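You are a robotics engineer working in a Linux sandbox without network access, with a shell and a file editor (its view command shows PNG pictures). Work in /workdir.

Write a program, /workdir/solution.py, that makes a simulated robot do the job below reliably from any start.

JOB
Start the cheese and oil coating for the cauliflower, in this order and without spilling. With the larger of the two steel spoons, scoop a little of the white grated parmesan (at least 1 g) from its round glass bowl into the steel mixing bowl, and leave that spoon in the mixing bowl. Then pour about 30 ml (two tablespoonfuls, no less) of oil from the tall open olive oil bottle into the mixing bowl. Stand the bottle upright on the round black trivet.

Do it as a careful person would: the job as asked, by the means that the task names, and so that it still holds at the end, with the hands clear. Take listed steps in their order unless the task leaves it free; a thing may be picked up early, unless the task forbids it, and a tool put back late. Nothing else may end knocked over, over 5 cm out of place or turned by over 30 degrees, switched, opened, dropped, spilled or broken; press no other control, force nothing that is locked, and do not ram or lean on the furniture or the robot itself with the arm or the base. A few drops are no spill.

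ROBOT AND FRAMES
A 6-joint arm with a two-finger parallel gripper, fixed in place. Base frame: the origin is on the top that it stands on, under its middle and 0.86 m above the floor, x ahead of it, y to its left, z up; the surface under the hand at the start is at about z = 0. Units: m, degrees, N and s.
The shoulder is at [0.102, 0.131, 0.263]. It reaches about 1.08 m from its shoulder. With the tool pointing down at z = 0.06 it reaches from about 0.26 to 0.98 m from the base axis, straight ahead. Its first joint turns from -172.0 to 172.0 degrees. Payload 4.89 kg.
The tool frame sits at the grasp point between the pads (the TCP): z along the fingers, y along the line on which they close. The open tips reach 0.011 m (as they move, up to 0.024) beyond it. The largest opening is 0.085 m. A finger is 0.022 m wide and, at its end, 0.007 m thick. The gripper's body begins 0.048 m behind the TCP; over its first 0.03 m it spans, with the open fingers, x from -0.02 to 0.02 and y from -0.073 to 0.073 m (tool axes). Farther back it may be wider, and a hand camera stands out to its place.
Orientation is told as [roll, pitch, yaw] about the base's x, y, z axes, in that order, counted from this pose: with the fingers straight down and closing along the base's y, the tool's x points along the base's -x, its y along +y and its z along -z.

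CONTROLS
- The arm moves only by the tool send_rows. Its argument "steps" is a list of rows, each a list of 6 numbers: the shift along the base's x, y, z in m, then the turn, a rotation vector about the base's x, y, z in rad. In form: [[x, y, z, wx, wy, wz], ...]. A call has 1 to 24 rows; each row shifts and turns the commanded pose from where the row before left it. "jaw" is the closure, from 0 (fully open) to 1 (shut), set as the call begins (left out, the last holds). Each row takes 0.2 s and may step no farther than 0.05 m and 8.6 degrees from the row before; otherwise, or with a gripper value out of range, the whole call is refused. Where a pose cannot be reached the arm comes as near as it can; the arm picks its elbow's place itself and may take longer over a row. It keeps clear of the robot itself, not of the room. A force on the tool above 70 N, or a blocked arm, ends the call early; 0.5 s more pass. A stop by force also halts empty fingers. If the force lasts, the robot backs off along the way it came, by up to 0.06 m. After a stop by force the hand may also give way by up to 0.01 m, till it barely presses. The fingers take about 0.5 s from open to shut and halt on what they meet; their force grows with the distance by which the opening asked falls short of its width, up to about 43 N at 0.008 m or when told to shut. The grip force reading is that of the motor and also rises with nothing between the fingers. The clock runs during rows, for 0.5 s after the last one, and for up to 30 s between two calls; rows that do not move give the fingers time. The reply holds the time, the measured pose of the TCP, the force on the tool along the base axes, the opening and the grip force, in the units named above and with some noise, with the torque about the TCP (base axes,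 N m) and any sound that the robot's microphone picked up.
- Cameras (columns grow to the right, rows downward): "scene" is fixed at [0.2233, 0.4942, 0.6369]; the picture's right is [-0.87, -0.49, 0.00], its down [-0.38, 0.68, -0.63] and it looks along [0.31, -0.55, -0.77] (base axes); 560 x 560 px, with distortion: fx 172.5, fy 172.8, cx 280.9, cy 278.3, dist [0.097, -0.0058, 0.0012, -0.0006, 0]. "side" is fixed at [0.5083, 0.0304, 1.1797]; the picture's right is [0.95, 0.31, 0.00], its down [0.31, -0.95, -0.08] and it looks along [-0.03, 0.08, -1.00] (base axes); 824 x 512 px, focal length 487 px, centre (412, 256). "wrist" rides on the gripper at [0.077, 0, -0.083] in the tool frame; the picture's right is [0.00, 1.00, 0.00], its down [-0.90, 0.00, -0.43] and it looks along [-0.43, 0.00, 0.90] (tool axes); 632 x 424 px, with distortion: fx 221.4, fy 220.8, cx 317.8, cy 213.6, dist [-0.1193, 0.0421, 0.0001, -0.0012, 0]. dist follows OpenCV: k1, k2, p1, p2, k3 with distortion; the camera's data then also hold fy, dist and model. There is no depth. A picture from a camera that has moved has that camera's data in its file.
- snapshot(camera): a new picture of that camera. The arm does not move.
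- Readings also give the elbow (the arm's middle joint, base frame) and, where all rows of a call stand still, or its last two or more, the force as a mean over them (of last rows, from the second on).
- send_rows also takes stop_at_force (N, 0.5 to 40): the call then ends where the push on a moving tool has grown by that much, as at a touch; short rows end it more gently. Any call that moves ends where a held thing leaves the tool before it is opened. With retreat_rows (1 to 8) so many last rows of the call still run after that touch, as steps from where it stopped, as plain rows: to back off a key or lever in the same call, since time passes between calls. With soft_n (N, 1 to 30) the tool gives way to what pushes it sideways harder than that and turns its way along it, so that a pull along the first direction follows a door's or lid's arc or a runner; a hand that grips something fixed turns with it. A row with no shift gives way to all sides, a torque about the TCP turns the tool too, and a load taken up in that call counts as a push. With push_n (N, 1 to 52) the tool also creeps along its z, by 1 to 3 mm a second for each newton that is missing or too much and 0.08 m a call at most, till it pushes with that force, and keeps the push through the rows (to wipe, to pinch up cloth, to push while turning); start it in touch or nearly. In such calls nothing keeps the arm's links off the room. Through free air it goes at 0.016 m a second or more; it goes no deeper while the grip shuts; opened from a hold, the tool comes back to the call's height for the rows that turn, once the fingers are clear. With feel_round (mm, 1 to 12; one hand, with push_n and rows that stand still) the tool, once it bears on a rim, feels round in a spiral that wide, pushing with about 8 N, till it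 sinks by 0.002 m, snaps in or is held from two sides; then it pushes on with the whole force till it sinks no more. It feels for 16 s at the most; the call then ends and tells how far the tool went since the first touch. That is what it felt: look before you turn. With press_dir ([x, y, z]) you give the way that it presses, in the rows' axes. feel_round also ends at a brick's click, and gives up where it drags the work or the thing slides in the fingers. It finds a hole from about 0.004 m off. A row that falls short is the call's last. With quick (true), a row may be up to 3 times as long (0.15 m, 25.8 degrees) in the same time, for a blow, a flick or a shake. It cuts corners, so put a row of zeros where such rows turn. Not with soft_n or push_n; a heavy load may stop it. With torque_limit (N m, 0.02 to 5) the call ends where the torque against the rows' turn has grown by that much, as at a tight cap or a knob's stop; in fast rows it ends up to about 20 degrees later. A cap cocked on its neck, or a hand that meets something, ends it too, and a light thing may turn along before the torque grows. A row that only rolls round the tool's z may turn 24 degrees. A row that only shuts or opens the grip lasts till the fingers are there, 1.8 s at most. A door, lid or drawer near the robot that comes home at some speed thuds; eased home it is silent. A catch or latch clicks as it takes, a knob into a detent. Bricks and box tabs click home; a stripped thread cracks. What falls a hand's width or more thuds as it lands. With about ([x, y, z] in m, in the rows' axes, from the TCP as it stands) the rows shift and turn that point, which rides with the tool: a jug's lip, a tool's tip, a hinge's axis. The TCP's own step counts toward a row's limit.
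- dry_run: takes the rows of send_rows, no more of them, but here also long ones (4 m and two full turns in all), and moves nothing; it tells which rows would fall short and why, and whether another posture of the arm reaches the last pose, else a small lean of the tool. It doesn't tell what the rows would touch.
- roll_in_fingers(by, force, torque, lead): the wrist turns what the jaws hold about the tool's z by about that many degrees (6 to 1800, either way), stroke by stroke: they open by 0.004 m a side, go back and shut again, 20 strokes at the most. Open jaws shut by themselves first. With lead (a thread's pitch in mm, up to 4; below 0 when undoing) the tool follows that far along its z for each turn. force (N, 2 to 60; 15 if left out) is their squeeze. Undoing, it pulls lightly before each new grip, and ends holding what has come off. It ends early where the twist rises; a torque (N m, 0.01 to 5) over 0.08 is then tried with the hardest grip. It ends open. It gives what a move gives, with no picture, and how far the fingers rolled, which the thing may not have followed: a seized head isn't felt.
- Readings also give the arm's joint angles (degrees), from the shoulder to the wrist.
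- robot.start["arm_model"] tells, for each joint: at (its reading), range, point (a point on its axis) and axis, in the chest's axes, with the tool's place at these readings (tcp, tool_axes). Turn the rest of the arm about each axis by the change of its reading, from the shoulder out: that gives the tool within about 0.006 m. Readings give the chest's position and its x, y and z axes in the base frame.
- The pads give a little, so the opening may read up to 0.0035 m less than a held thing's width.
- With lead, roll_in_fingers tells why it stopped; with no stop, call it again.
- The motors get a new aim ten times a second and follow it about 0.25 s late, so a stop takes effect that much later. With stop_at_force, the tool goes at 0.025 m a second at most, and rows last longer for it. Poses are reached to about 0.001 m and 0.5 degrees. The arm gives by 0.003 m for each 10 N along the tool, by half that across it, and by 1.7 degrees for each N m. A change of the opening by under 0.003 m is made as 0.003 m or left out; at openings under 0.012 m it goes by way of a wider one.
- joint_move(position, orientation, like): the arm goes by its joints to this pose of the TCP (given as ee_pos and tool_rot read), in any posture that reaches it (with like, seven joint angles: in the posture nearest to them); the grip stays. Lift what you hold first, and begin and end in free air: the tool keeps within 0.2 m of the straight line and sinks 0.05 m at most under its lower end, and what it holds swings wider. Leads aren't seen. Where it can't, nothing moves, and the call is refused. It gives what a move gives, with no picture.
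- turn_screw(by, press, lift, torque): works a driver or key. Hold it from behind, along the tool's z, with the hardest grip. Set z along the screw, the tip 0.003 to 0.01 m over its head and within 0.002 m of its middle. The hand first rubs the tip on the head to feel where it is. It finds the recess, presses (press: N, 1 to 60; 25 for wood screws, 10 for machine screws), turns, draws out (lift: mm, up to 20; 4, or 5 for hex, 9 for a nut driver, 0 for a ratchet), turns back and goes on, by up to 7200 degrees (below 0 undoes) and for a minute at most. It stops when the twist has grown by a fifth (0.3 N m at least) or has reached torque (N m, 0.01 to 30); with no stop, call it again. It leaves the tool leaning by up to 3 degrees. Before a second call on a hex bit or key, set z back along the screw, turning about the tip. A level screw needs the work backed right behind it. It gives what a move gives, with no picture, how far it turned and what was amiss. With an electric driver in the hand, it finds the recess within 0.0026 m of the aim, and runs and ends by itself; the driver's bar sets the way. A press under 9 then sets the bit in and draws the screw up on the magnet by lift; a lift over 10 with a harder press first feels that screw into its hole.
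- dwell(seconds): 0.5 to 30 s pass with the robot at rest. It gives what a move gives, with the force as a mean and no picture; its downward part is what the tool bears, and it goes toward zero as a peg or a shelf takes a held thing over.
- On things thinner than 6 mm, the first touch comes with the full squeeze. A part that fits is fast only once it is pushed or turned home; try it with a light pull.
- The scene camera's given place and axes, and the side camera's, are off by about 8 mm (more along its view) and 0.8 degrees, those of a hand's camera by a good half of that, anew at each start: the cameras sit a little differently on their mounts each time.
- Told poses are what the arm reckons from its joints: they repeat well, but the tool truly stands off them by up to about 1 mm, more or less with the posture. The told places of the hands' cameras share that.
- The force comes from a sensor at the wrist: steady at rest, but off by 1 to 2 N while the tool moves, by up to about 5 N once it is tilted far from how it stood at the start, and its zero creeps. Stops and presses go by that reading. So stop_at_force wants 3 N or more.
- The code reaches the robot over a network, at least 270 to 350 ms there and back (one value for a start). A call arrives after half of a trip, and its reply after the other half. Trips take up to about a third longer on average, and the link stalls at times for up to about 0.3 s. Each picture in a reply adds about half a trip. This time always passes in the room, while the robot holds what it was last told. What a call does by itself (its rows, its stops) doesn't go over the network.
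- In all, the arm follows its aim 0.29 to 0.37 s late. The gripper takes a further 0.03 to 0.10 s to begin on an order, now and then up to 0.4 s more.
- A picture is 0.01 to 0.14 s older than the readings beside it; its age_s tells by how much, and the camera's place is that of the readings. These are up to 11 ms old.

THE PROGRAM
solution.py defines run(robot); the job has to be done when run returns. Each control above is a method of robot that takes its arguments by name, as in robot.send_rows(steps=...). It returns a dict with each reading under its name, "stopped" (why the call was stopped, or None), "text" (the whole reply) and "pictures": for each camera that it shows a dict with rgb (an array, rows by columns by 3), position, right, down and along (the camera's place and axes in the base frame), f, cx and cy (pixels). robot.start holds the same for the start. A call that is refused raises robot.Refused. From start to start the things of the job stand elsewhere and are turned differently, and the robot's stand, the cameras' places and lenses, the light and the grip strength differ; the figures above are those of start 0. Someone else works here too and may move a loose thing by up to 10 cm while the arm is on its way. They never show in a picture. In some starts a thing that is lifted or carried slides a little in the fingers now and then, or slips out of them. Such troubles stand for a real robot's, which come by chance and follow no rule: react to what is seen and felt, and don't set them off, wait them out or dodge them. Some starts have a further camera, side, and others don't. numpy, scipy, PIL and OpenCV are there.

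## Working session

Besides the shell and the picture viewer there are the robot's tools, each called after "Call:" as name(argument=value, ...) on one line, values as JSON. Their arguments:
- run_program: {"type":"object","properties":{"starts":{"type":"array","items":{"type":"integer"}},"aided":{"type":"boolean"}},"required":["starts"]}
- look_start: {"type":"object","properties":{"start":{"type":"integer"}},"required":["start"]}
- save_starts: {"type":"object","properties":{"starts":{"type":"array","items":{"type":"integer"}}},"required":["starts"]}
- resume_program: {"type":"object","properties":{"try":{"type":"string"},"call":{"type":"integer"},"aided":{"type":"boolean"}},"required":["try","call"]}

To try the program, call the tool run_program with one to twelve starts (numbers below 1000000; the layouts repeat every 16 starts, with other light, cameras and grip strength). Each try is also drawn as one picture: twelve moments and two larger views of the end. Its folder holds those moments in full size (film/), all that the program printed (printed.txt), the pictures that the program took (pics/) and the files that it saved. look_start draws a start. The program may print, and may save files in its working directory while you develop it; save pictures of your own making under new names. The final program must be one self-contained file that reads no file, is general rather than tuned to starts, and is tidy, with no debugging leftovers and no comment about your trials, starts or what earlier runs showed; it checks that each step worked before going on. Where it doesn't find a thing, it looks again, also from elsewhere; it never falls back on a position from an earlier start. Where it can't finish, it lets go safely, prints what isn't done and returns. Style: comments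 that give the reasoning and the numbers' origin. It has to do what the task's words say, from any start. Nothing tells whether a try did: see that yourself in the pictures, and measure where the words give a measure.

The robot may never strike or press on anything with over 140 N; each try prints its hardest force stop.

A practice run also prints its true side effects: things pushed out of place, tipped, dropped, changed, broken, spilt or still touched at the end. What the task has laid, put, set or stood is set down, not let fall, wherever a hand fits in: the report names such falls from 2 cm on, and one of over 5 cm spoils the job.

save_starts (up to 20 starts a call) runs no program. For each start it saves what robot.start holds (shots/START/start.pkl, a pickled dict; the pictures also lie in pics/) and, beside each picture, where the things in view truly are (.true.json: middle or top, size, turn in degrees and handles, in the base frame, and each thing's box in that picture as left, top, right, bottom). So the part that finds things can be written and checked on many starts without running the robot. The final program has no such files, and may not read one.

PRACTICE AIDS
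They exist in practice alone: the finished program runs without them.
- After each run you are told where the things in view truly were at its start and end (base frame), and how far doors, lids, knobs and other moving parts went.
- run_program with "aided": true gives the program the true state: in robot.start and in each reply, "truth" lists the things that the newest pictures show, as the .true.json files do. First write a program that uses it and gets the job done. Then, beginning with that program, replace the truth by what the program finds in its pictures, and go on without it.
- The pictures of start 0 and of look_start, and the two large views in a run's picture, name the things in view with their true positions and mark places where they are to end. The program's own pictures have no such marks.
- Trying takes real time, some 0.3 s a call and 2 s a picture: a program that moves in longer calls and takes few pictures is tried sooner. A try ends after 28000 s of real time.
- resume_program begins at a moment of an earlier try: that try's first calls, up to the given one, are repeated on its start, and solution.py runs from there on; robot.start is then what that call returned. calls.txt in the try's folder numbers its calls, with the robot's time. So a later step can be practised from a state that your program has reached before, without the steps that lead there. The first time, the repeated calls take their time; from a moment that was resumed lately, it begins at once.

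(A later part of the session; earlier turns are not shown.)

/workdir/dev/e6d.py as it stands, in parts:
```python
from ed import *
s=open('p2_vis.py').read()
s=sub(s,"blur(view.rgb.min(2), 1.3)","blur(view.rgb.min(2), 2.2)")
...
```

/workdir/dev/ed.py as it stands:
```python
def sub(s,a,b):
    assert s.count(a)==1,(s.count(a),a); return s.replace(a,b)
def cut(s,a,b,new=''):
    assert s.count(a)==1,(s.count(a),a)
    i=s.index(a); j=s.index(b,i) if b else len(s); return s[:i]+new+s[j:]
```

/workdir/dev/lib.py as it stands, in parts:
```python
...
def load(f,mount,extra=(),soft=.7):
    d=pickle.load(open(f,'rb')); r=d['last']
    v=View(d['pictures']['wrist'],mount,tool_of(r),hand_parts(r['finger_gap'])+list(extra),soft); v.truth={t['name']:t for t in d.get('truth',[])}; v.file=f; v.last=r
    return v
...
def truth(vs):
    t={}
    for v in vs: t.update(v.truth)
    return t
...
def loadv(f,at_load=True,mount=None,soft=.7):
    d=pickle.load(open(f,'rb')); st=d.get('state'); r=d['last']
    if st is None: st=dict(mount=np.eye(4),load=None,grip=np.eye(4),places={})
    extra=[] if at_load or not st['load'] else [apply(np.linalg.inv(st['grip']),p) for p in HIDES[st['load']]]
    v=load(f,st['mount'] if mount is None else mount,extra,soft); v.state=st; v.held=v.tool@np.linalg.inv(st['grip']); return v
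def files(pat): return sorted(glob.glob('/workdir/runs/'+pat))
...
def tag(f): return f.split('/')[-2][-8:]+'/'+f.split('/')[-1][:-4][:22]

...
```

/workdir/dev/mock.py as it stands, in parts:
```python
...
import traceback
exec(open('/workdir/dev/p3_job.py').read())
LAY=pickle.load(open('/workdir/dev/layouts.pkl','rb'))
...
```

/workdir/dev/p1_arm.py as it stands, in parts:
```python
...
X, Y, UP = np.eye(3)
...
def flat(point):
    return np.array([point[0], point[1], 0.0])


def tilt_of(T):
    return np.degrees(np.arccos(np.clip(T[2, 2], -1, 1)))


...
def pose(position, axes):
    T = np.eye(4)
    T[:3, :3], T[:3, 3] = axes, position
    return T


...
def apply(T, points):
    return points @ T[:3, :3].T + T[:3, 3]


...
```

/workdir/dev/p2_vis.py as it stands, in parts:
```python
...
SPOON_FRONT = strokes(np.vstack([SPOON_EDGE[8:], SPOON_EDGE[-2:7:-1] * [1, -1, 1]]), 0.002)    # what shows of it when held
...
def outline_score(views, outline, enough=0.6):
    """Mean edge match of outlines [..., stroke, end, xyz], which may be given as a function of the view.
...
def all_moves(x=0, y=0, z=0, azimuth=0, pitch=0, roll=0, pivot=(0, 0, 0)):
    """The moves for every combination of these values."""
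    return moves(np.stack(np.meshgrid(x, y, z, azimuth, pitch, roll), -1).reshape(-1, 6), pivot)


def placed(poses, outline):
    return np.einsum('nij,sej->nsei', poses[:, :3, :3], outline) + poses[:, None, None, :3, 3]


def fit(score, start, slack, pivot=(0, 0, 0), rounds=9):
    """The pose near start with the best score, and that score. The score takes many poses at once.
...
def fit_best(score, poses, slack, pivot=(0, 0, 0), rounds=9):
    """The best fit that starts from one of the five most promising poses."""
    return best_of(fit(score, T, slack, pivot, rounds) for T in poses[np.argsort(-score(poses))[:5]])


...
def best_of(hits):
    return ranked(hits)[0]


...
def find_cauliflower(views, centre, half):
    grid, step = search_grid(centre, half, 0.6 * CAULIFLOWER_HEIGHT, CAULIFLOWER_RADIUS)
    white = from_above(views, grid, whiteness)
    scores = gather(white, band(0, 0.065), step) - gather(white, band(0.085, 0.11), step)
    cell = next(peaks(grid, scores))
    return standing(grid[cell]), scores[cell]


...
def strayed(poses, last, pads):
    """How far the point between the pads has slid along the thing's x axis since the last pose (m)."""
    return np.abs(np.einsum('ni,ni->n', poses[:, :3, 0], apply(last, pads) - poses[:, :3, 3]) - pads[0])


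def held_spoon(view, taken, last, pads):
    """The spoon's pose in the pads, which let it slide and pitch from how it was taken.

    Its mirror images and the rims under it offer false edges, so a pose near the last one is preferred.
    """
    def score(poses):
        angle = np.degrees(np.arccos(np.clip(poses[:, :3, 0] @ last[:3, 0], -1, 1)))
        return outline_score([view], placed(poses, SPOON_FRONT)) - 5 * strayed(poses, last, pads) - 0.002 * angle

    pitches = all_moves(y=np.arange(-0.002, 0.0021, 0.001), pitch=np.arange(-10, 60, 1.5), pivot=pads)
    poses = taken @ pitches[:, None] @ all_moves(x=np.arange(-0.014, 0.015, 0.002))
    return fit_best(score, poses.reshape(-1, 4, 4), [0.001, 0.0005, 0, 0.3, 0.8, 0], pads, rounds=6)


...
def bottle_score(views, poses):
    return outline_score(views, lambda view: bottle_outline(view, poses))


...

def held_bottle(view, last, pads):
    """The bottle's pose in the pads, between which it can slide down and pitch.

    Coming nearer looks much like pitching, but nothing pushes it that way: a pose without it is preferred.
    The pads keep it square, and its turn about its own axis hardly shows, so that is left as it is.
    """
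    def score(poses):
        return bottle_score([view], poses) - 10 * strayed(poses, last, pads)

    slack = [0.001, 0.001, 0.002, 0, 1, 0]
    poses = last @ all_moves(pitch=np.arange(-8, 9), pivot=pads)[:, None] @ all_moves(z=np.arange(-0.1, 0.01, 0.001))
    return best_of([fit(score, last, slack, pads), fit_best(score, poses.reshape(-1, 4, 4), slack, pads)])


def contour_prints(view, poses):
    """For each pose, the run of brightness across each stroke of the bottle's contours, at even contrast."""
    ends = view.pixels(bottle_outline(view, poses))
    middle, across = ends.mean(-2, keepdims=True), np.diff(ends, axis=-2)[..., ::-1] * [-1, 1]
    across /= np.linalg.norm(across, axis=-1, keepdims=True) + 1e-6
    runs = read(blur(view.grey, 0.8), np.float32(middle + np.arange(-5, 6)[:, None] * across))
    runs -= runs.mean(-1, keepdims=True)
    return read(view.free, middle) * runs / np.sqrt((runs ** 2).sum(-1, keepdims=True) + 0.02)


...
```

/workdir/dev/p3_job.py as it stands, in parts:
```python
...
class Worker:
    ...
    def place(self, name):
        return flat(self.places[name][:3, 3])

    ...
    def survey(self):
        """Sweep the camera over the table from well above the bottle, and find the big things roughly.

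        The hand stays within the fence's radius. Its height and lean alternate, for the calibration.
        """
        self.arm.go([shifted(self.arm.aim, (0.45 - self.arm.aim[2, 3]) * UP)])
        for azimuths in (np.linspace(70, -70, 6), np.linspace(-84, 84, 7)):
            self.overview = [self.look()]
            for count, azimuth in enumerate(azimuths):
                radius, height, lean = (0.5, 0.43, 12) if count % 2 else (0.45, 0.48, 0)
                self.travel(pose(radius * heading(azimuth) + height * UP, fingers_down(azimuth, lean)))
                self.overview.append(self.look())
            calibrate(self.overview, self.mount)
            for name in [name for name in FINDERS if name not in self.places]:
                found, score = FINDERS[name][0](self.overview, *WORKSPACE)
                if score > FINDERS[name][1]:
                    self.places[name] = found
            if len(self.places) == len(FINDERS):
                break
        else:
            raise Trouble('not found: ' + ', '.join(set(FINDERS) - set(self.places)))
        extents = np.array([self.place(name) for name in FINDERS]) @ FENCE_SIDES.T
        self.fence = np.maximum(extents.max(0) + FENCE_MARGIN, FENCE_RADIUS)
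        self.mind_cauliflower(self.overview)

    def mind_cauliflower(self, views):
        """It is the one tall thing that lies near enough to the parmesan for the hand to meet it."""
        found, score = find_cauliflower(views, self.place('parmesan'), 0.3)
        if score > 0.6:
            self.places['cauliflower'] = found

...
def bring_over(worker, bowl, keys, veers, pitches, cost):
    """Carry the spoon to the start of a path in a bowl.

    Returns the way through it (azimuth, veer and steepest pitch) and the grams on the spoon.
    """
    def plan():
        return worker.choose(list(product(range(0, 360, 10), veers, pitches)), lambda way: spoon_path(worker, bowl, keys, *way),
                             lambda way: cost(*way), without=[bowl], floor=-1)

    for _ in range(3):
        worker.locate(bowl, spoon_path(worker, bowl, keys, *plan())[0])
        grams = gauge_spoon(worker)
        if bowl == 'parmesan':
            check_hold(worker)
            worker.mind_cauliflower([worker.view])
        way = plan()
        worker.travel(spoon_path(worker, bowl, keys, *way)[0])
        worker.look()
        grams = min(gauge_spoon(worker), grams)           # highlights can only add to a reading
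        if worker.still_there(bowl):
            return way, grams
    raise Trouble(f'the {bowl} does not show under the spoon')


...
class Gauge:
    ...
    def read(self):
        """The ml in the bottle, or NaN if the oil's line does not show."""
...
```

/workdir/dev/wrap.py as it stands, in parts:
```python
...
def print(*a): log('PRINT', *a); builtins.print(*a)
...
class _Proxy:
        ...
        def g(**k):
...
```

View /workdir/pics/m.png

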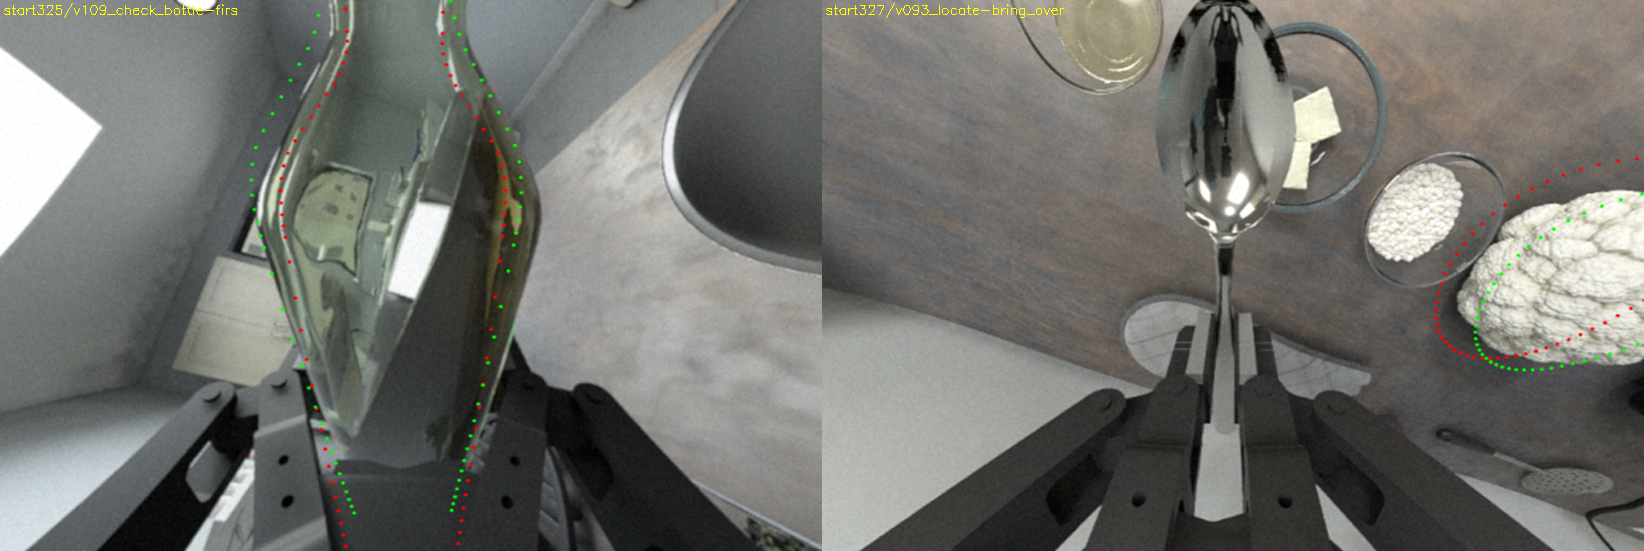

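```bash
cd /workdir/dev; grep -h '!!MOVED' ../runs/0*/log.txt | sed -E 's/.*MOVED ([a-z ]*) \[([-0-9.]*), ([-0-9.]*),.*\] \[([-0-9.]*), ([-0-9.]*),.*/\1|\2|\3|\4|\5/' | awk -F'|' '{d=sqrt(($2-$4)^2+($3-$5)^2); if(d>.025) print $1}' | sort | uniq -c
cat > t85.py <<'EOF'
from lib import *
LAY=pickle.load(open('layouts.pkl','rb'))
for d in files('02[346]_start*'):
    s=int(d.split('start')[-1]); tr=np.array(LAY[(s-100)%16]['cauliflower']['centre'])[:2]
    fs=[f for f in sorted(glob.glob(d+'/v*locate-bring*.pkl'))]
    if not fs: continue
    v=loadv(fs[0],at_load=False); ov=[loadv(f,mount=v.state['mount']) for f in sorted(glob.glob(d+'/v*_survey*.pkl'))]
    p=flat(v.state['places']['parmesan'][:3,3]); out=[]
    for vs in (ov,[v],ov+[v]):
        T,sc=find_cauliflower(vs,p,.3); out.append('%.2f:%3d%+4d'%(sc,1000*np.linalg.norm(T[:2,3]-tr),1000*(np.linalg.norm(T[:2,3]-p[:2])-np.linalg.norm(tr-p[:2]))))
    print(s,*out,end=' | ' if s%2==0 else '\n')
EOF
python3 t85.py
```

```text
      3 small mixing bowl
292 0.80: 11  -8 0.68: 39 -34 0.75: 19 -15 | 293 0.81: 15 -11 0.65: 42 -37 0.76: 19 -16
294 0.74: 15 -12 0.56: 30 -30 0.69: 19 -17 | 295 0.73: 16  -2 0.83: 39 -38 0.75: 20 -14
296 0.77:  9  -8 0.51: 48 -48 0.75: 13 -12 | 297 0.70: 13  +0 0.80: 18 -17 0.71: 16  -7
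298 0.75: 15 -11 0.42:262 +50 0.66: 14  -9 | 299 0.76: 15  -2 0.79: 14 -12 0.75: 16  -7
300 0.77: 10  -7 0.59: 41 -40 0.77: 19 -17 | 301 0.69: 15  -9 0.58: 52 -45 0.71: 24 -20
302 0.64: 17  -3 0.79: 23 -22 0.67: 20 -16 | 303 0.86: 11  -7 0.75: 34 -31 0.82: 18 -14
304 0.82: 12  -9 0.70: 34 -31 0.77: 20 -16 | 305 0.76: 16 -10 0.44:279 +62 0.71: 16 -10
306 0.72: 16  -3 0.42: 86 -81 0.74: 19  -4 | 307 0.72: 12  -4 0.76: 10  -4 0.72: 14  -9
308 0.77: 12  -9 0.68: 42 -37 0.75: 21 -18 | 309 0.74: 14 -10 0.72: 31 -27 0.73: 22 -17
310 0.80: 11  -7 0.68: 38 -34 0.75: 17 -15 | 311 0.73: 10  -2 0.84: 13 -12 0.73: 12  -6
312 0.75:  9  -6 0.89: 39 -37 0.74: 19 -19 | 313 0.73: 15  -5 0.80: 37 -37 0.74: 17 -10
314 0.70: 12  -8 0.37:102 -93 0.70: 17 -10 | 315 0.66: 15  -1 0.66: 40 -40 0.67: 18 -13
324 0.87: 10  -7 0.78: 34 -31 0.83: 16 -14 | 325 0.78: 10  -7 0.56: 47 -43 0.78: 22 -20
326 0.72: 11  -9 0.63: 40 -34 0.69: 22 -18 | 327 0.73: 17  -1 0.73: 46 -46 0.71: 16  -3
328 0.76:  8  -6 0.68: 52 -49 0.75: 18 -17 | 329 0.74: 17  -5 0.81: 22 -21 0.74: 19 -11
330 0.66: 20 -11 0.36: 92 -86 0.64: 18  -9 | 331 0.69: 17  -3 0.83: 29 -29 0.70: 21 -14
332 0.78: 12  -8 0.73: 28 -28 0.77: 17 -13 | 333 0.70: 17 -11 0.65: 45 -39 0.71: 24 -20
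334 0.69: 15  -4 0.81: 24 -24 0.70: 17 -12 | 335 0.83: 14 -11 0.71: 33 -30 0.79: 19 -16
```

```bash
cd /workdir/dev; cat > t86.py <<'EOF'
from lib import *
def hb2(view,last,pads):
    def score(poses):
        angle=np.degrees(np.arccos(np.clip(poses[:,:3,2]@last[:3,2],-1,1)))
        return bottle_score([view],poses)-10*strayed(poses,last,pads)-PEN*angle
    slack=[0.001,0.001,0.002,0,1,1]
    poses=last@all_moves(pitch=np.arange(-8,9),roll=(-2,0,2),pivot=pads)[:,None]@all_moves(z=np.arange(-0.1,0.01,0.001))
    return best_of([fit(score,last,slack,pads),fit_best(score,poses.reshape(-1,4,4),slack,pads)])
PEN=0.008
def desc(T,v,pads):
    rel=np.linalg.inv(v.held)@T; e=Rotation.from_matrix(rel[:3,:3]).as_rotvec(degrees=True); g=np.linalg.inv(T)@v.tool
    t=v.truth.get('olive oil bottle'); err=1000*(apply(T,.144*UP)-t['centre']) if t else np.zeros(3)
    return e[0],e[1],1000*(g[2,3]-pads[2]),1000*g[1,3],np.linalg.norm(err),tilt_of(T)-t.get('tilt',0) if t else 0
R=[]
for f in files('02[0-6]_start*/v*check_bottle*')[int(sys.argv[1])::2]:
    v=loadv(f,soft=1.2); pads=v.state['grip'][:3,3]
    (A,a),(B,b)=held_bottle(v,v.held,pads),hb2(v,v.held,pads)
    R.append((tag(f),tilt_of(v.held),a,desc(A,v,pads),b,desc(B,v,pads)))
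    pickle.dump(R,open('/tmp/hb%s.pkl'%sys.argv[1],'wb'))
EOF
ls ../runs/02[0-6]_start*/v*check_bottle* | wc -l; export OMP_NUM_THREADS=1; (timeout 560 python3 t86.py 0 & timeout 560 python3 t86.py 1; wait)
python3 - <<'EOF'
import pickle,numpy as np
np.set_printoptions(precision=1,suppress=True,linewidth=200)
R=sorted(pickle.load(open('/tmp/hb0.pkl','rb'))+pickle.load(open('/tmp/hb1.pkl','rb'))); print(len(R))
for name,sel in (('up',lambda r:r[1]<30),('tilted',lambda r:r[1]>30)):
    S=[r for r in R if sel(r)]
    for k in (2,4): a=np.array([r[k+1] for r in S]); print(name,len(S),'score %.2f'%np.mean([r[k] for r in S]),'mean',a.mean(0),'sd',a.std(0))
for r in R:
    if abs(r[3][1])>4 or abs(r[5][1])>4 or r[5][4]>8 or r[4]<.27: print(r[0],'%.2f'%r[2],np.array(r[3]),'%.2f'%r[4],np.array(r[5]))
EOF
```

```text
198
198
up 145 score 0.47 mean [-0.   0.   1.3  1.1  2.1  0.9] sd [0.  1.5 4.4 0.8 1.1 1.7]
up 145 score 0.47 mean [ 0.2 -0.1  1.3  1.   2.2  0.8] sd [0.6 1.  4.4 1.  1.2 1.5]
tilted 53 score 0.49 mean [-0.   0.3  1.8  1.2  2.1 -0.1] sd [0.  1.8 4.8 1.  1.  0.3]
tilted 53 score 0.49 mean [0.1 0.  1.9 1.1 2.1 0.1] sd [0.6 1.  4.7 1.1 1.2 0.6]
start263/v178_check_bottle-take 0.42 [-0.  -5.1  0.4  0.8  2.9  4.6] 0.40 [ 1.7 -4.2 -0.6 -1.3  1.4  4.1]
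start274/v048_check_bottle-take 0.41 [-0.   5.5 -0.9  2.1  4.1  5.5] 0.43 [1.3 0.8 2.4 0.4 3.8 1.5]
start299/v134_check_bottle-take 0.41 [-0.   6.2 -0.6  0.4  4.6  6.5] 0.42 [ 0.9  2.3 -0.6 -0.5  2.9  2.8]
start299/v136_check_bottle-take 0.41 [-0.   2.8 37.1  0.5 10.1  8.2] 0.39 [-0.2  2.9 37.1  0.7 10.4  8.3]
start325/v097_check_bottle-take 0.35 [-0.   4.9  1.8  1.   2.2  4. ] 0.44 [ 1.  -0.1  1.7  3.3  4.4  0.1]
start325/v109_check_bottle-firs 0.42 [ 0.  10.3  5.7  1.6  4.8  0.3] 0.46 [ 1.8 -0.9  6.1  4.   4.4  1.8]
start326/v095_check_bottle-take 0.42 [ 0.   4.4 13.9  0.1  1.9  4.5] 0.44 [ 2.5  2.2 12.9 -0.7  1.3  3.4]
start326/v112_check_bottle-firs 0.63 [ 0.  -3.6  4.5  3.   3.7 -0.2] 0.60 [ 0.1 -5.5  5.7  2.4  3.3 -0.2]
```

```bash
cd /workdir/dev; sed -i 's/slack=\[0.001,0.001,0.002,0,1,1\]/slack=[0.001,0.0015,0.002,0,1,0]/; s/all_moves(pitch=np.arange(-8,9),roll=(-2,0,2),pivot=pads)/all_moves(y=(-.0025,0,.0025),pitch=np.arange(-8,9),pivot=pads)/' t86.py; cat > t86b.py <<'EOF'
import pickle,numpy as np
np.set_printoptions(precision=1,suppress=True,linewidth=200)
R=sorted(pickle.load(open('/tmp/hb0.pkl','rb'))+pickle.load(open('/tmp/hb1.pkl','rb'))); print(len(R))
for name,sel in (('up',lambda r:r[1]<30),('tilted',lambda r:r[1]>30)):
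    S=[r for r in R if sel(r)]
    for k in (2,4): a=np.array([r[k+1] for r in S]); print(name,len(S),'score %.2f'%np.mean([r[k] for r in S]),'mean',a.mean(0),'sd',a.std(0))
for r in R:
    if abs(r[3][1])>4 or abs(r[5][1])>4 or r[5][4]>8 or r[4]<.3: print(r[0],'%.2f'%r[2],np.array(r[3]),'%.2f'%r[4],np.array(r[5]))
EOF
export OMP_NUM_THREADS=1; (timeout 560 python3 t86.py 0 & timeout 560 python3 t86.py 1; wait); python3 t86b.py
```

```text
198
up 145 score 0.47 mean [-0.   0.   1.3  1.1  2.1  0.9] sd [0.  1.5 4.4 0.8 1.1 1.7]
up 145 score 0.47 mean [-0.  -0.2  1.3  1.2  2.2  0.5] sd [0.  1.  4.4 1.  1.2 1.5]
tilted 53 score 0.49 mean [-0.   0.3  1.8  1.2  2.1 -0.1] sd [0.  1.8 4.8 1.  1.  0.3]
tilted 53 score 0.49 mean [-0.   0.   1.9  1.2  2.1 -0.1] sd [0.  0.8 4.8 1.2 1.1 0.3]
start263/v178_check_bottle-take 0.42 [-0.  -5.1  0.4  0.8  2.9  4.6] 0.38 [-0.  -4.5  0.5  0.9  2.8  4. ]
start274/v048_check_bottle-take 0.41 [-0.   5.5 -0.9  2.1  4.1  5.5] 0.43 [-0.   1.8  1.8  3.1  4.6  1.8]
start299/v134_check_bottle-take 0.41 [-0.   6.2 -0.6  0.4  4.6  6.5] 0.46 [ 0.   0.9 -0.3  0.8  2.3  1.2]
start299/v136_check_bottle-take 0.41 [-0.   2.8 37.1  0.5 10.1  8.2] 0.39 [-0.   2.8 37.1  0.5 10.2  8.2]
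start325/v097_check_bottle-take 0.35 [-0.   4.9  1.8  1.   2.2  4. ] 0.43 [-0.   0.   0.5  4.4  4.9 -0.9]
start325/v109_check_bottle-firs 0.42 [ 0.  10.3  5.7  1.6  4.8  0.3] 0.47 [-0.   0.6  6.7  6.1  6.  -0. ]
start326/v095_check_bottle-take 0.42 [ 0.   4.4 13.9  0.1  1.9  4.5] 0.62 [ 0.   0.1 12.5  2.3  1.9  0.2]
start326/v097_check_bottle-take 0.43 [-0.   0.9  0.4  0.   2.6  5.5] 0.57 [-0.  -4.1  0.   2.1  2.8  0.5]
```

```bash
cd /workdir/dev; cat > e_v9.py <<'EOF'
from ed import *
s=open('p2_vis.py').read()
s=cut(s,"def held_bottle(view, last, pads):","def contour_prints(",'''def held_bottle(view, last, pads):
    """The bottle's pose in the pads, between which it can slide down and pitch.

    Coming nearer looks much like pitching, and so do the glass's inner edges: a pose near the last one is preferred.
    The pads keep it square, and its turn about its own axis hardly shows, so that is left as it is.
    """
    def score(poses):
        return bottle_score([view], poses) - 10 * strayed(poses, last, pads) - 0.008 * swung(poses, last, 2)

    slack = [0.001, 0.0015, 0.002, 0, 1, 0]
    pitches = all_moves(y=(-0.0025, 0, 0.0025), pitch=np.arange(-8, 9), pivot=pads)
    poses = last @ pitches[:, None] @ all_moves(z=np.arange(-0.1, 0.01, 0.001))
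    return best_of([fit(score, last, slack, pads), fit_best(score, poses.reshape(-1, 4, 4), slack, pads)])


''')
s=sub(s,"""def held_spoon(view, taken, last, pads):""",'''def swung(poses, last, axis):
    """By how many degrees that axis of the thing has turned since the last pose."""
    return np.degrees(np.arccos(np.clip(poses[:, :3, axis] @ last[:3, axis], -1, 1)))


def held_spoon(view, taken, last, pads):''')
s=sub(s,"""        angle = np.degrees(np.arccos(np.clip(poses[:, :3, 0] @ last[:3, 0], -1, 1)))
        return outline_score([view], placed(poses, SPOON_FRONT)) - 5 * strayed(poses, last, pads) - 0.002 * angle""",
"""        return outline_score([view], placed(poses, SPOON_FRONT)) - 5 * strayed(poses, last, pads) - 0.002 * swung(poses, last, 0)""")
open('p2_vis.py','w').write(s)
s=open('p3_job.py').read()
s=sub(s,"        self.mind_cauliflower(self.overview)\n","        self.mind_cauliflower()\n")
s=sub(s,'''    def mind_cauliflower(self, views):
        """It is the one tall thing that lies near enough to the parmesan for the hand to meet it."""
        found, score = find_cauliflower(views, self.place('parmesan'), 0.3)''','''    def mind_cauliflower(self):
        """It is the one tall thing that lies near enough to the parmesan for the hand to meet it.

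        The survey's pictures fill in what the last one cuts off.
        """
        found, score = find_cauliflower([*self.overview, self.view], self.place('parmesan'), 0.3)''')
s=sub(s,"        if score > 0.6:\n            self.places['cauliflower']","        if score > 0.5:\n            self.places['cauliflower']")
s=sub(s,"worker.mind_cauliflower([worker.view])","worker.mind_cauliflower()")
open('p3_job.py','w').write(s)
EOF
PYTHONPATH=. python3 e_v9.py; cd ../runs; grep -h "arrive" 0*/printed.txt | sort | uniq -c | cut -c1-170; for d in 018_* 02[03456]_*; do grep -B4 "PRINT Trying again: the \(held\|spoon sits\|spoon is not\)" $d/log.txt | grep -E "^#|PRINT" | grep -B1 PRINT | grep -v "^--" | paste - - | sed -E "s/^#[0-9]+ (snap )?//; s/ send_[0-9]+ t=([0-9]+).*p=\[[^,]*,[^,]*, ([0-9.]+)\].*PRINT Trying again: the/ t\1 z\2/; s/\].*PRINT Trying again: the//; s/(held|spoon sits|spoon is not).*/\1/" | tr '\n' ';' | sed "s/^/${d: -3}: /; s/$/\n/"; done | cut -c1-260
```

```text
      1 Not done: the arm did not arrive (it fell short)
      1 Not done: the arm did not arrive (stopped in row 8: the force on the tool passed its limit at 70 N (the readings are from after the stop); the commanded pose is n
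      4 Stopped: the arm did not arrive (it fell short). Not done: cheese into the bowl, spoon left in the bowl, oil into the bowl, bottle on the trivet.
      2 Stopped: the arm did not arrive (it fell short). Not done: oil into the bowl, bottle on the trivet.
      1 Stopped: the arm did not arrive (it fell short). Not done: spoon left in the bowl, oil into the bowl, bottle on the trivet.
233: pick_spoon t202 z0.1162 held;travel t514 z0.211 held;pick_spoon t547 z0.1319 held;['pick_spoon', 'add_cheese' spoon is not;travel t651 z0.1614 held;
236: pick_spoon t153 z0.1257 held;pick_spoon t187 z0.1209 held;
239: travel t457 z0.1363 held;scoop t707 z0.1272 held;
258: take_bottle t222 z0.2333 held;
260: PRINT Trying again: the spoon sits;
261: pick_spoon t79 z0.0799 held;pick_spoon t112 z0.1181 held;scoop t167 z0.08 held;travel t269 z0.1092 held;scoop t340 z0.0784 held;
295: pick_spoon t69 z0.1204 held;pick_spoon t129 z0.1261 held;travel t194 z0.143 held;['pick_spoon', 'add_cheese' spoon sits;
304: travel t123 z0.1505 held;
314: ['pick_spoon', 'add_cheese' spoon sits;travel t80 z0.2282 held;travel t125 z0.1536 held;
324: travel t167 z0.1761 held;['pick_spoon', 'add_cheese' spoon sits;PRINT Trying again: the spoon sits;PRINT Trying again: the spoon sits;
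327: ['pick_spoon', 'add_cheese' spoon sits;
328: ['pick_spoon', 'add_cheese' spoon sits;scoop t148 z0.0766 held;
```

```bash
cd /workdir/dev; ls; wc -l p1_arm.py p2_vis.py p3_job.py; cat p1_arm.py
```

```text
base0.py
bowlpics.py
e1.py
e10.py
e2.py
e3.py
e4.py
e5.py
e6.py
e6a.py
e6b.py
e6c.py
e6d.py
e7.py
e8.py
e9.py
e_v7.py
e_v8.py
e_v9.py
ed.py
g0.py
g1.py
h0.py
h1.py
h2.py
h3.py
h4.py
h5.py
h6.py
heap2.py
heappics.py
layouts.pkl
lg.sh
lib.py
mk.sh
mock.py
mocks.sh
mos.py
mv.py
p1_arm.py
p1_arm_v1.py
p1_arm_v6.py
p2_old.py
p2_vis.py
p2_vis_v1.py
p2_vis_v2.py
p2_vis_v3.py
p2_vis_v4.py
p2_vis_v5.py
p2_vis_v6.py
p3_job.py
p3_job_v1.py
p3_job_v2.py
p3_job_v3.py
p3_job_v4.py
p3_job_v5.py
p3_job_v6.py
r1.py
r2.py
rollset.pkl
sm.sh
sq.sh
st.py
t1.py
t10.py
t11.py
t12.py
t13.py
t14.py
t15.py
t16.py
t17.py
t18.py
t19.py
t2.py
t20.py
t21.py
t22.py
t23.py
t24.py
t25.py
t26.py
t27.py
t28.py
t29.py
t3.py
t30.py
t31.py
t32.py
t33.py
t34.py
t35.py
t36.py
t37.py
t38.py
t39.py
t4.py
t40.py
t41.py
t42.py
t43.py
t44.py
t45.py
t46.py
t47.py
t48.py
t49.py
t5.py
t50.py
t51.py
t52.py
t53.py
t54.py
t55.py
t56.py
t57.py
t6.py
t60.py
t61.py
t62.py
t63.py
t64.py
t65.py
t66.py
t67.py
t68.py
t69.py
t7.py
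t70.py
t8.py
t80.py
t81.py
t82.py
t83.py
t84.py
t85.py
t86.py
t86b.py
t9.py
vis0.py
wrap.py
x1.py
x2.py
x3.py
x4.py
x5.py
x6.py
x7.py
x_drop.py
  282 p1_arm.py
  679 p2_vis.py
  859 p3_job.py
 1820 total
from contextlib import suppress
from copy import copy
from itertools import combinations, product

import cv2
import numpy as np
from scipy.ndimage import gaussian_filter1d, maximum_filter1d
from scipy.optimize import least_squares
from scipy.spatial.transform import Rotation


class Trouble(Exception):
    """A step did not work out; the message says what was seen or felt."""


class Mishap(Trouble):
    """A thing slipped or is not where it was: worth another look and another attempt."""


class NoRoom(Trouble):
    """A move was not begun, because the arm has no clear way for it."""


# ---------------------------------------------------------------- geometry

X, Y, UP = np.eye(3)
TOOL_AT_ZERO = np.diag([-1.0, 1.0, -1.0])     # the tool's axes where tool_rot reads 0, 0, 0


def sin(degrees):
    return np.sin(np.radians(degrees))


def cos(degrees):
    return np.cos(np.radians(degrees))


def wrap(degrees, period=360.0):
    return (degrees + period / 2) % period - period / 2


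def heading(azimuth):
    return np.stack([cos(azimuth), sin(azimuth), np.zeros(np.shape(azimuth))], -1)


def azimuth_of(vector):
    return np.degrees(np.arctan2(vector[1], vector[0]))


def flat(point):
    return np.array([point[0], point[1], 0.0])


def tilt_of(T):
    return np.degrees(np.arccos(np.clip(T[2, 2], -1, 1)))


def turn(axis, degrees):
    return Rotation.from_rotvec(np.radians(degrees) * np.asarray(axis, float)).as_matrix()


def pose(position, axes):
    T = np.eye(4)
    T[:3, :3], T[:3, 3] = axes, position
    return T


def shifted(T, by):
    return pose(T[:3, 3] + by, T[:3, :3])


def apply(T, points):
    return points @ T[:3, :3].T + T[:3, 3]


def step_between(A, B):
    """Shift (m) and rotation vector (rad) that lead from pose A to pose B, in base axes."""
    return B[:3, 3] - A[:3, 3], Rotation.from_matrix(B[:3, :3] @ A[:3, :3].T).as_rotvec()


def apart(A, B):
    """Distance (m) and angle (degrees) between two poses."""
    shift, spin = step_between(A, B)
    return np.linalg.norm(shift), np.degrees(np.linalg.norm(spin))


def blend(A, B, share):
    shift, spin = step_between(A, B)
    return pose(A[:3, 3] + share * shift, Rotation.from_rotvec(share * spin).as_matrix() @ A[:3, :3])


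def line(A, B, count=6):
    return [blend(A, B, share) for share in np.linspace(0, 1, count)]


def fingers_down(azimuth, lean=0.0):
    """Tool axes with the fingers leaning toward the azimuth and the camera on the far side from it."""
    return turn(UP, azimuth) @ turn(Y, -lean) @ TOOL_AT_ZERO


def fingers_level(azimuth, dip=0.0):
    """Tool axes with the fingers along the azimuth and dipped, closing sideways, the camera on top."""
    return turn(UP, azimuth) @ turn(Y, dip) @ np.column_stack([UP, -Y, X])


# ---------------------------------------------------------------- the arm

# Link lengths and joint ranges as arm_model gives them (its third joint is a dummy).
SHOULDER = np.array([0.06, 0.0, 0.263])
UPPER_ARM, FOREARM, WRIST_SIDE, WRIST_DROP, HAND = 0.425, 0.392, 0.134, 0.100, 0.242
JOINT_RANGE = np.array([[-170, 170], [-95, 112], [2, 164], [-66, 273], [-170, 170], [-175, 175]])
# The wrist has two postures. With level fingers the usual one hangs the forearm's end 0.1 m
# under the tool, in the table; the flipped one carries it 0.1 m above.
USUAL, FLIPPED = 1, -1
CAMERA = np.array([0.077, 0.0, -0.083])       # tool frame, from the robot's description
CAMERA_LEAN = 25.5                            # degrees from the tool's z toward the fingers
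FULL_OPENING = 0.085
EMPTY = 0.0012                                # half the spoon's thickness, the thinnest that can be held
TIP_REACH = 0.024                             # nearly shut finger tips beyond the TCP
CLUTTER = 0.05                                # dishes and utensils on the table are lower than this


def joints_for(T, posture):
    """The six joint angles for a tool pose, or None where it is out of reach or near a limit."""
    z = T[:3, 2]
    wrist = T[:3, 3] - HAND * z - SHOULDER
    radius = np.hypot(wrist[0], wrist[1])
    if radius < WRIST_SIDE + 0.05:
        return None
    base = azimuth_of(wrist) - np.degrees(np.arcsin(WRIST_SIDE / radius))
    ahead, left = heading(base), heading(base + 90)
    bend = posture * np.degrees(np.arccos(np.clip(z @ left, -1, 1)))
    if not 20 < abs(bend) < 160:              # a stretched wrist is singular
        return None
    swing = np.degrees(np.arctan2(-posture * z[2], posture * z @ ahead))
    drop = sin(swing) * ahead + cos(swing) * UP
    end = wrist - WRIST_SIDE * left - WRIST_DROP * drop
    stretch = (end @ end - UPPER_ARM ** 2 - FOREARM ** 2) / (2 * UPPER_ARM * FOREARM)
    if abs(stretch) > cos(12):                # so is a stretched elbow
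        return None
    elbow = np.degrees(np.arccos(stretch))
    lift = np.degrees(np.arctan2(end @ ahead, end[2])
                      - np.arctan2(FOREARM * sin(elbow), UPPER_ARM + FOREARM * cos(elbow)))
    middle = JOINT_RANGE[3].mean()
    q = np.array([wrap(base), lift, elbow, middle + wrap(lift + elbow + 90 - swing - middle), bend,
                  np.degrees(np.arctan2(T[:3, 0] @ np.cross(drop, z), -T[:3, 0] @ drop))])
    return q if np.all(q > JOINT_RANGE[:, 0] + 4) and np.all(q < JOINT_RANGE[:, 1] - 4) else None


def links(q):
    """The tool's pose for six joint angles, and balls (x, y, z, radius) that wrap forearm and wrist."""
    ahead, left = heading(q[0]), heading(q[0] + 90)
    elbow = SHOULDER + UPPER_ARM * (sin(q[1]) * ahead + cos(q[1]) * UP)
    end = elbow + FOREARM * (sin(q[1] + q[2]) * ahead + cos(q[1] + q[2]) * UP)
    swing = q[1] + q[2] - q[3] + 90
    drop = sin(swing) * ahead + cos(swing) * UP
    z = sin(q[4]) * (cos(swing) * ahead - sin(swing) * UP) + cos(q[4]) * left
    x = -cos(q[5]) * drop + sin(q[5]) * np.cross(drop, z)
    knee = end + WRIST_SIDE * left
    wrist = knee + WRIST_DROP * drop
    # The housings are 0.08 m thick and their caps stand 0.06 m beyond the axes' crossings.
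    centres = [end + share * (elbow - end) for share in (0.15, 0.3, 0.5)]
    centres += [end - 0.025 * left, end + 0.06 * left, knee - 0.025 * drop, knee + 0.04 * drop]
    centres += [wrist + along * z for along in (-0.025, 0.03, 0.08, 0.125)]
    return (pose(wrist + HAND * z, np.column_stack([x, np.cross(z, x), z])),
            np.column_stack([centres, np.full(len(centres), 0.05)]))


def swing(A, B, posture):
    """The tool's path when all joints turn evenly; it cannot wind up a joint or cross the base."""
    start, goal = joints_for(A, posture), joints_for(B, posture)
    if start is None or goal is None:
        return [A, B]
    count = 2 + int(np.abs(goal - start).max() / 5)
    return [A] + [links(q)[0] for q in np.linspace(start, goal, count)[1:-1]] + [B]


def hand_balls(opening):
    """Balls in the tool frame that wrap palm, knuckles, pads and camera."""
    wide = 0.030 + 0.3 * opening              # the knuckles reach 0.073 m when fully open
    fingers = [[0, side * y, z, radius] for side in (-1, 1) for y, z, radius in ((wide, -0.04, 0.022), (opening / 2, 0.005, 0.02))]
    return np.array(fingers + [[0, 0, -0.082, 0.042], [*CAMERA, 0.026], [0.045, 0, -0.105, 0.025]])


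def clearance(balls, posts, floor=CLUTTER):
    """Least gap between balls and the floor height or upright cylinders (x, y, radius, height)."""
    gap = np.min(balls[:, 2] - balls[:, 3]) - floor
    for x, y, radius, height in posts:
        aside = np.maximum(np.hypot(balls[:, 0] - x, balls[:, 1] - y) - radius, 0)
        gap = min(gap, np.min(np.hypot(aside, np.maximum(balls[:, 2] - height, 0)) - balls[:, 3]))
    return gap


def carried(T, balls):
    return np.column_stack([apply(T, balls[:, :3]), balls[:, 3]])


class Arm:
    """Keeps the commanded pose and turns paths of tool poses into calls of send_rows."""

    def __init__(self, robot):
        self.robot, self.holding = robot, 0.0             # the opening round a thing that is not to get lost
        self.note(robot.start)
        self.aim = self.tool.copy()

    def note(self, reply):
        self.reply = reply
        axes = Rotation.from_euler('xyz', reply['tool_rot'], degrees=True).as_matrix() @ TOOL_AT_ZERO
        self.tool = pose(reply['ee_pos'], axes)
        self.joints = np.delete(reply['joint angles'], 2)
        self.posture = USUAL if self.joints[4] > 0 else FLIPPED
        self.gap, self.borne = reply['finger_gap'], -reply.get('mean force', reply['force'])[2]
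        return reply

    def rows(self, poses):
        return [np.concatenate(step_between(A, B)).tolist() for A, B in zip([self.aim] + poses, poses)]

    def reaches(self, path):
        """Whether the path keeps clear of the robot's own mast and shoulder.

        A dry run takes 24 rows, so they go to the poses that best outline the ways of TCP, camera and wrist.
        """
        ways = np.array([apply(T, np.array([0 * UP, CAMERA, -HAND * UP])).ravel() for T in path])
        picks = [0, len(path) - 1]
        for _ in range(22):
            outline = np.column_stack([np.interp(range(len(path)), picks, column) for column in ways[picks].T])
            picks = sorted({*picks, np.argmax(np.linalg.norm(ways - outline, axis=1))})
        return 'would fall short' not in self.robot.dry_run(steps=self.rows([path[i] for i in picks]))

    def send(self, poses, **options):
        """One call with a row for each pose. Tells whether it ran through and the tool arrived."""
        stopped = self.note(self.robot.send_rows(steps=self.rows(poses), **options))['stopped']
        distance, angle = apart(self.tool, poses[-1])
        arrived = not stopped and distance < 0.008 and angle < 3
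        self.aim = (poses[-1] if arrived else self.tool).copy()
        if self.holding and (self.gap < self.holding / 2 or 'left the tool' in (stopped or '')):
            raise Mishap('the held thing has slipped')
        return arrived

    def follow(self, path, speed=0.2, spin=38.0, **options):
        """Pass through the poses at up to speed (m/s) and spin (degrees/s).

        The arm rests between calls, so each call eases in and out by itself.
        """
        path = [self.aim] + list(path)
        spans = np.array([apart(A, B) for A, B in zip(path, path[1:])]) / [speed, spin]
        clock = np.concatenate([[0], np.cumsum(spans.max(1) + 1e-6)])
        calls = int(np.ceil(clock[-1] / 4.2))             # 24 rows of 0.2 s, less the easing
        for call in range(calls):
            count = int(np.ceil(clock[-1] / calls / 0.2)) + 2
            pace = np.minimum(np.minimum(np.arange(count), np.arange(count)[::-1]) + 1, 3)
            times = (call + np.cumsum(pace) / pace.sum()) * clock[-1] / calls
            places = np.interp(times, clock, np.arange(len(path)))
            starts = np.minimum(places.astype(int), len(path) - 2)
            if not self.send([blend(path[i], path[i + 1], at - i) for i, at in zip(starts, places)], **options):
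                return False
        return True

    def go(self, path, speed=0.2, spin=38.0, **options):
        if not self.follow(path, speed, spin, **options):
            raise Trouble(f"the arm did not arrive ({self.reply['stopped'] or 'it fell short'})")

    def retrace(self, path):
        """Go back to a path's start from as far as the tool has come along it."""
        reached = np.argmin([np.dot(apart(self.aim, T), [1, 0.002]) for T in path])
        self.go(path[max(reached - 1, 0)::-1], speed=0.1)

    def grip(self, opening):
        """Set the fingers; an opening of 0 squeezes with all their force."""
        self.send([self.aim] * 2, jaw=float(np.clip(1 - opening / FULL_OPENING, 0, 1)))

    def change_posture(self, T, posture):
        angles = np.degrees(Rotation.from_matrix(T[:3, :3] @ TOOL_AT_ZERO.T).as_euler('xyz'))
        self.note(self.robot.joint_move(position=T[:3, 3].tolist(), orientation=angles.tolist(),
                                        like=np.insert(joints_for(T, posture), 2, 0).tolist()))
        arrived = apart(self.tool, T)[0] < 0.008 and self.posture == posture
        self.aim = (T if arrived else self.tool).copy()
        if not arrived:
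            raise Trouble('the wrist did not turn over')

    def rest(self, seconds):
        self.send([self.aim] * round(seconds / 0.2))
```

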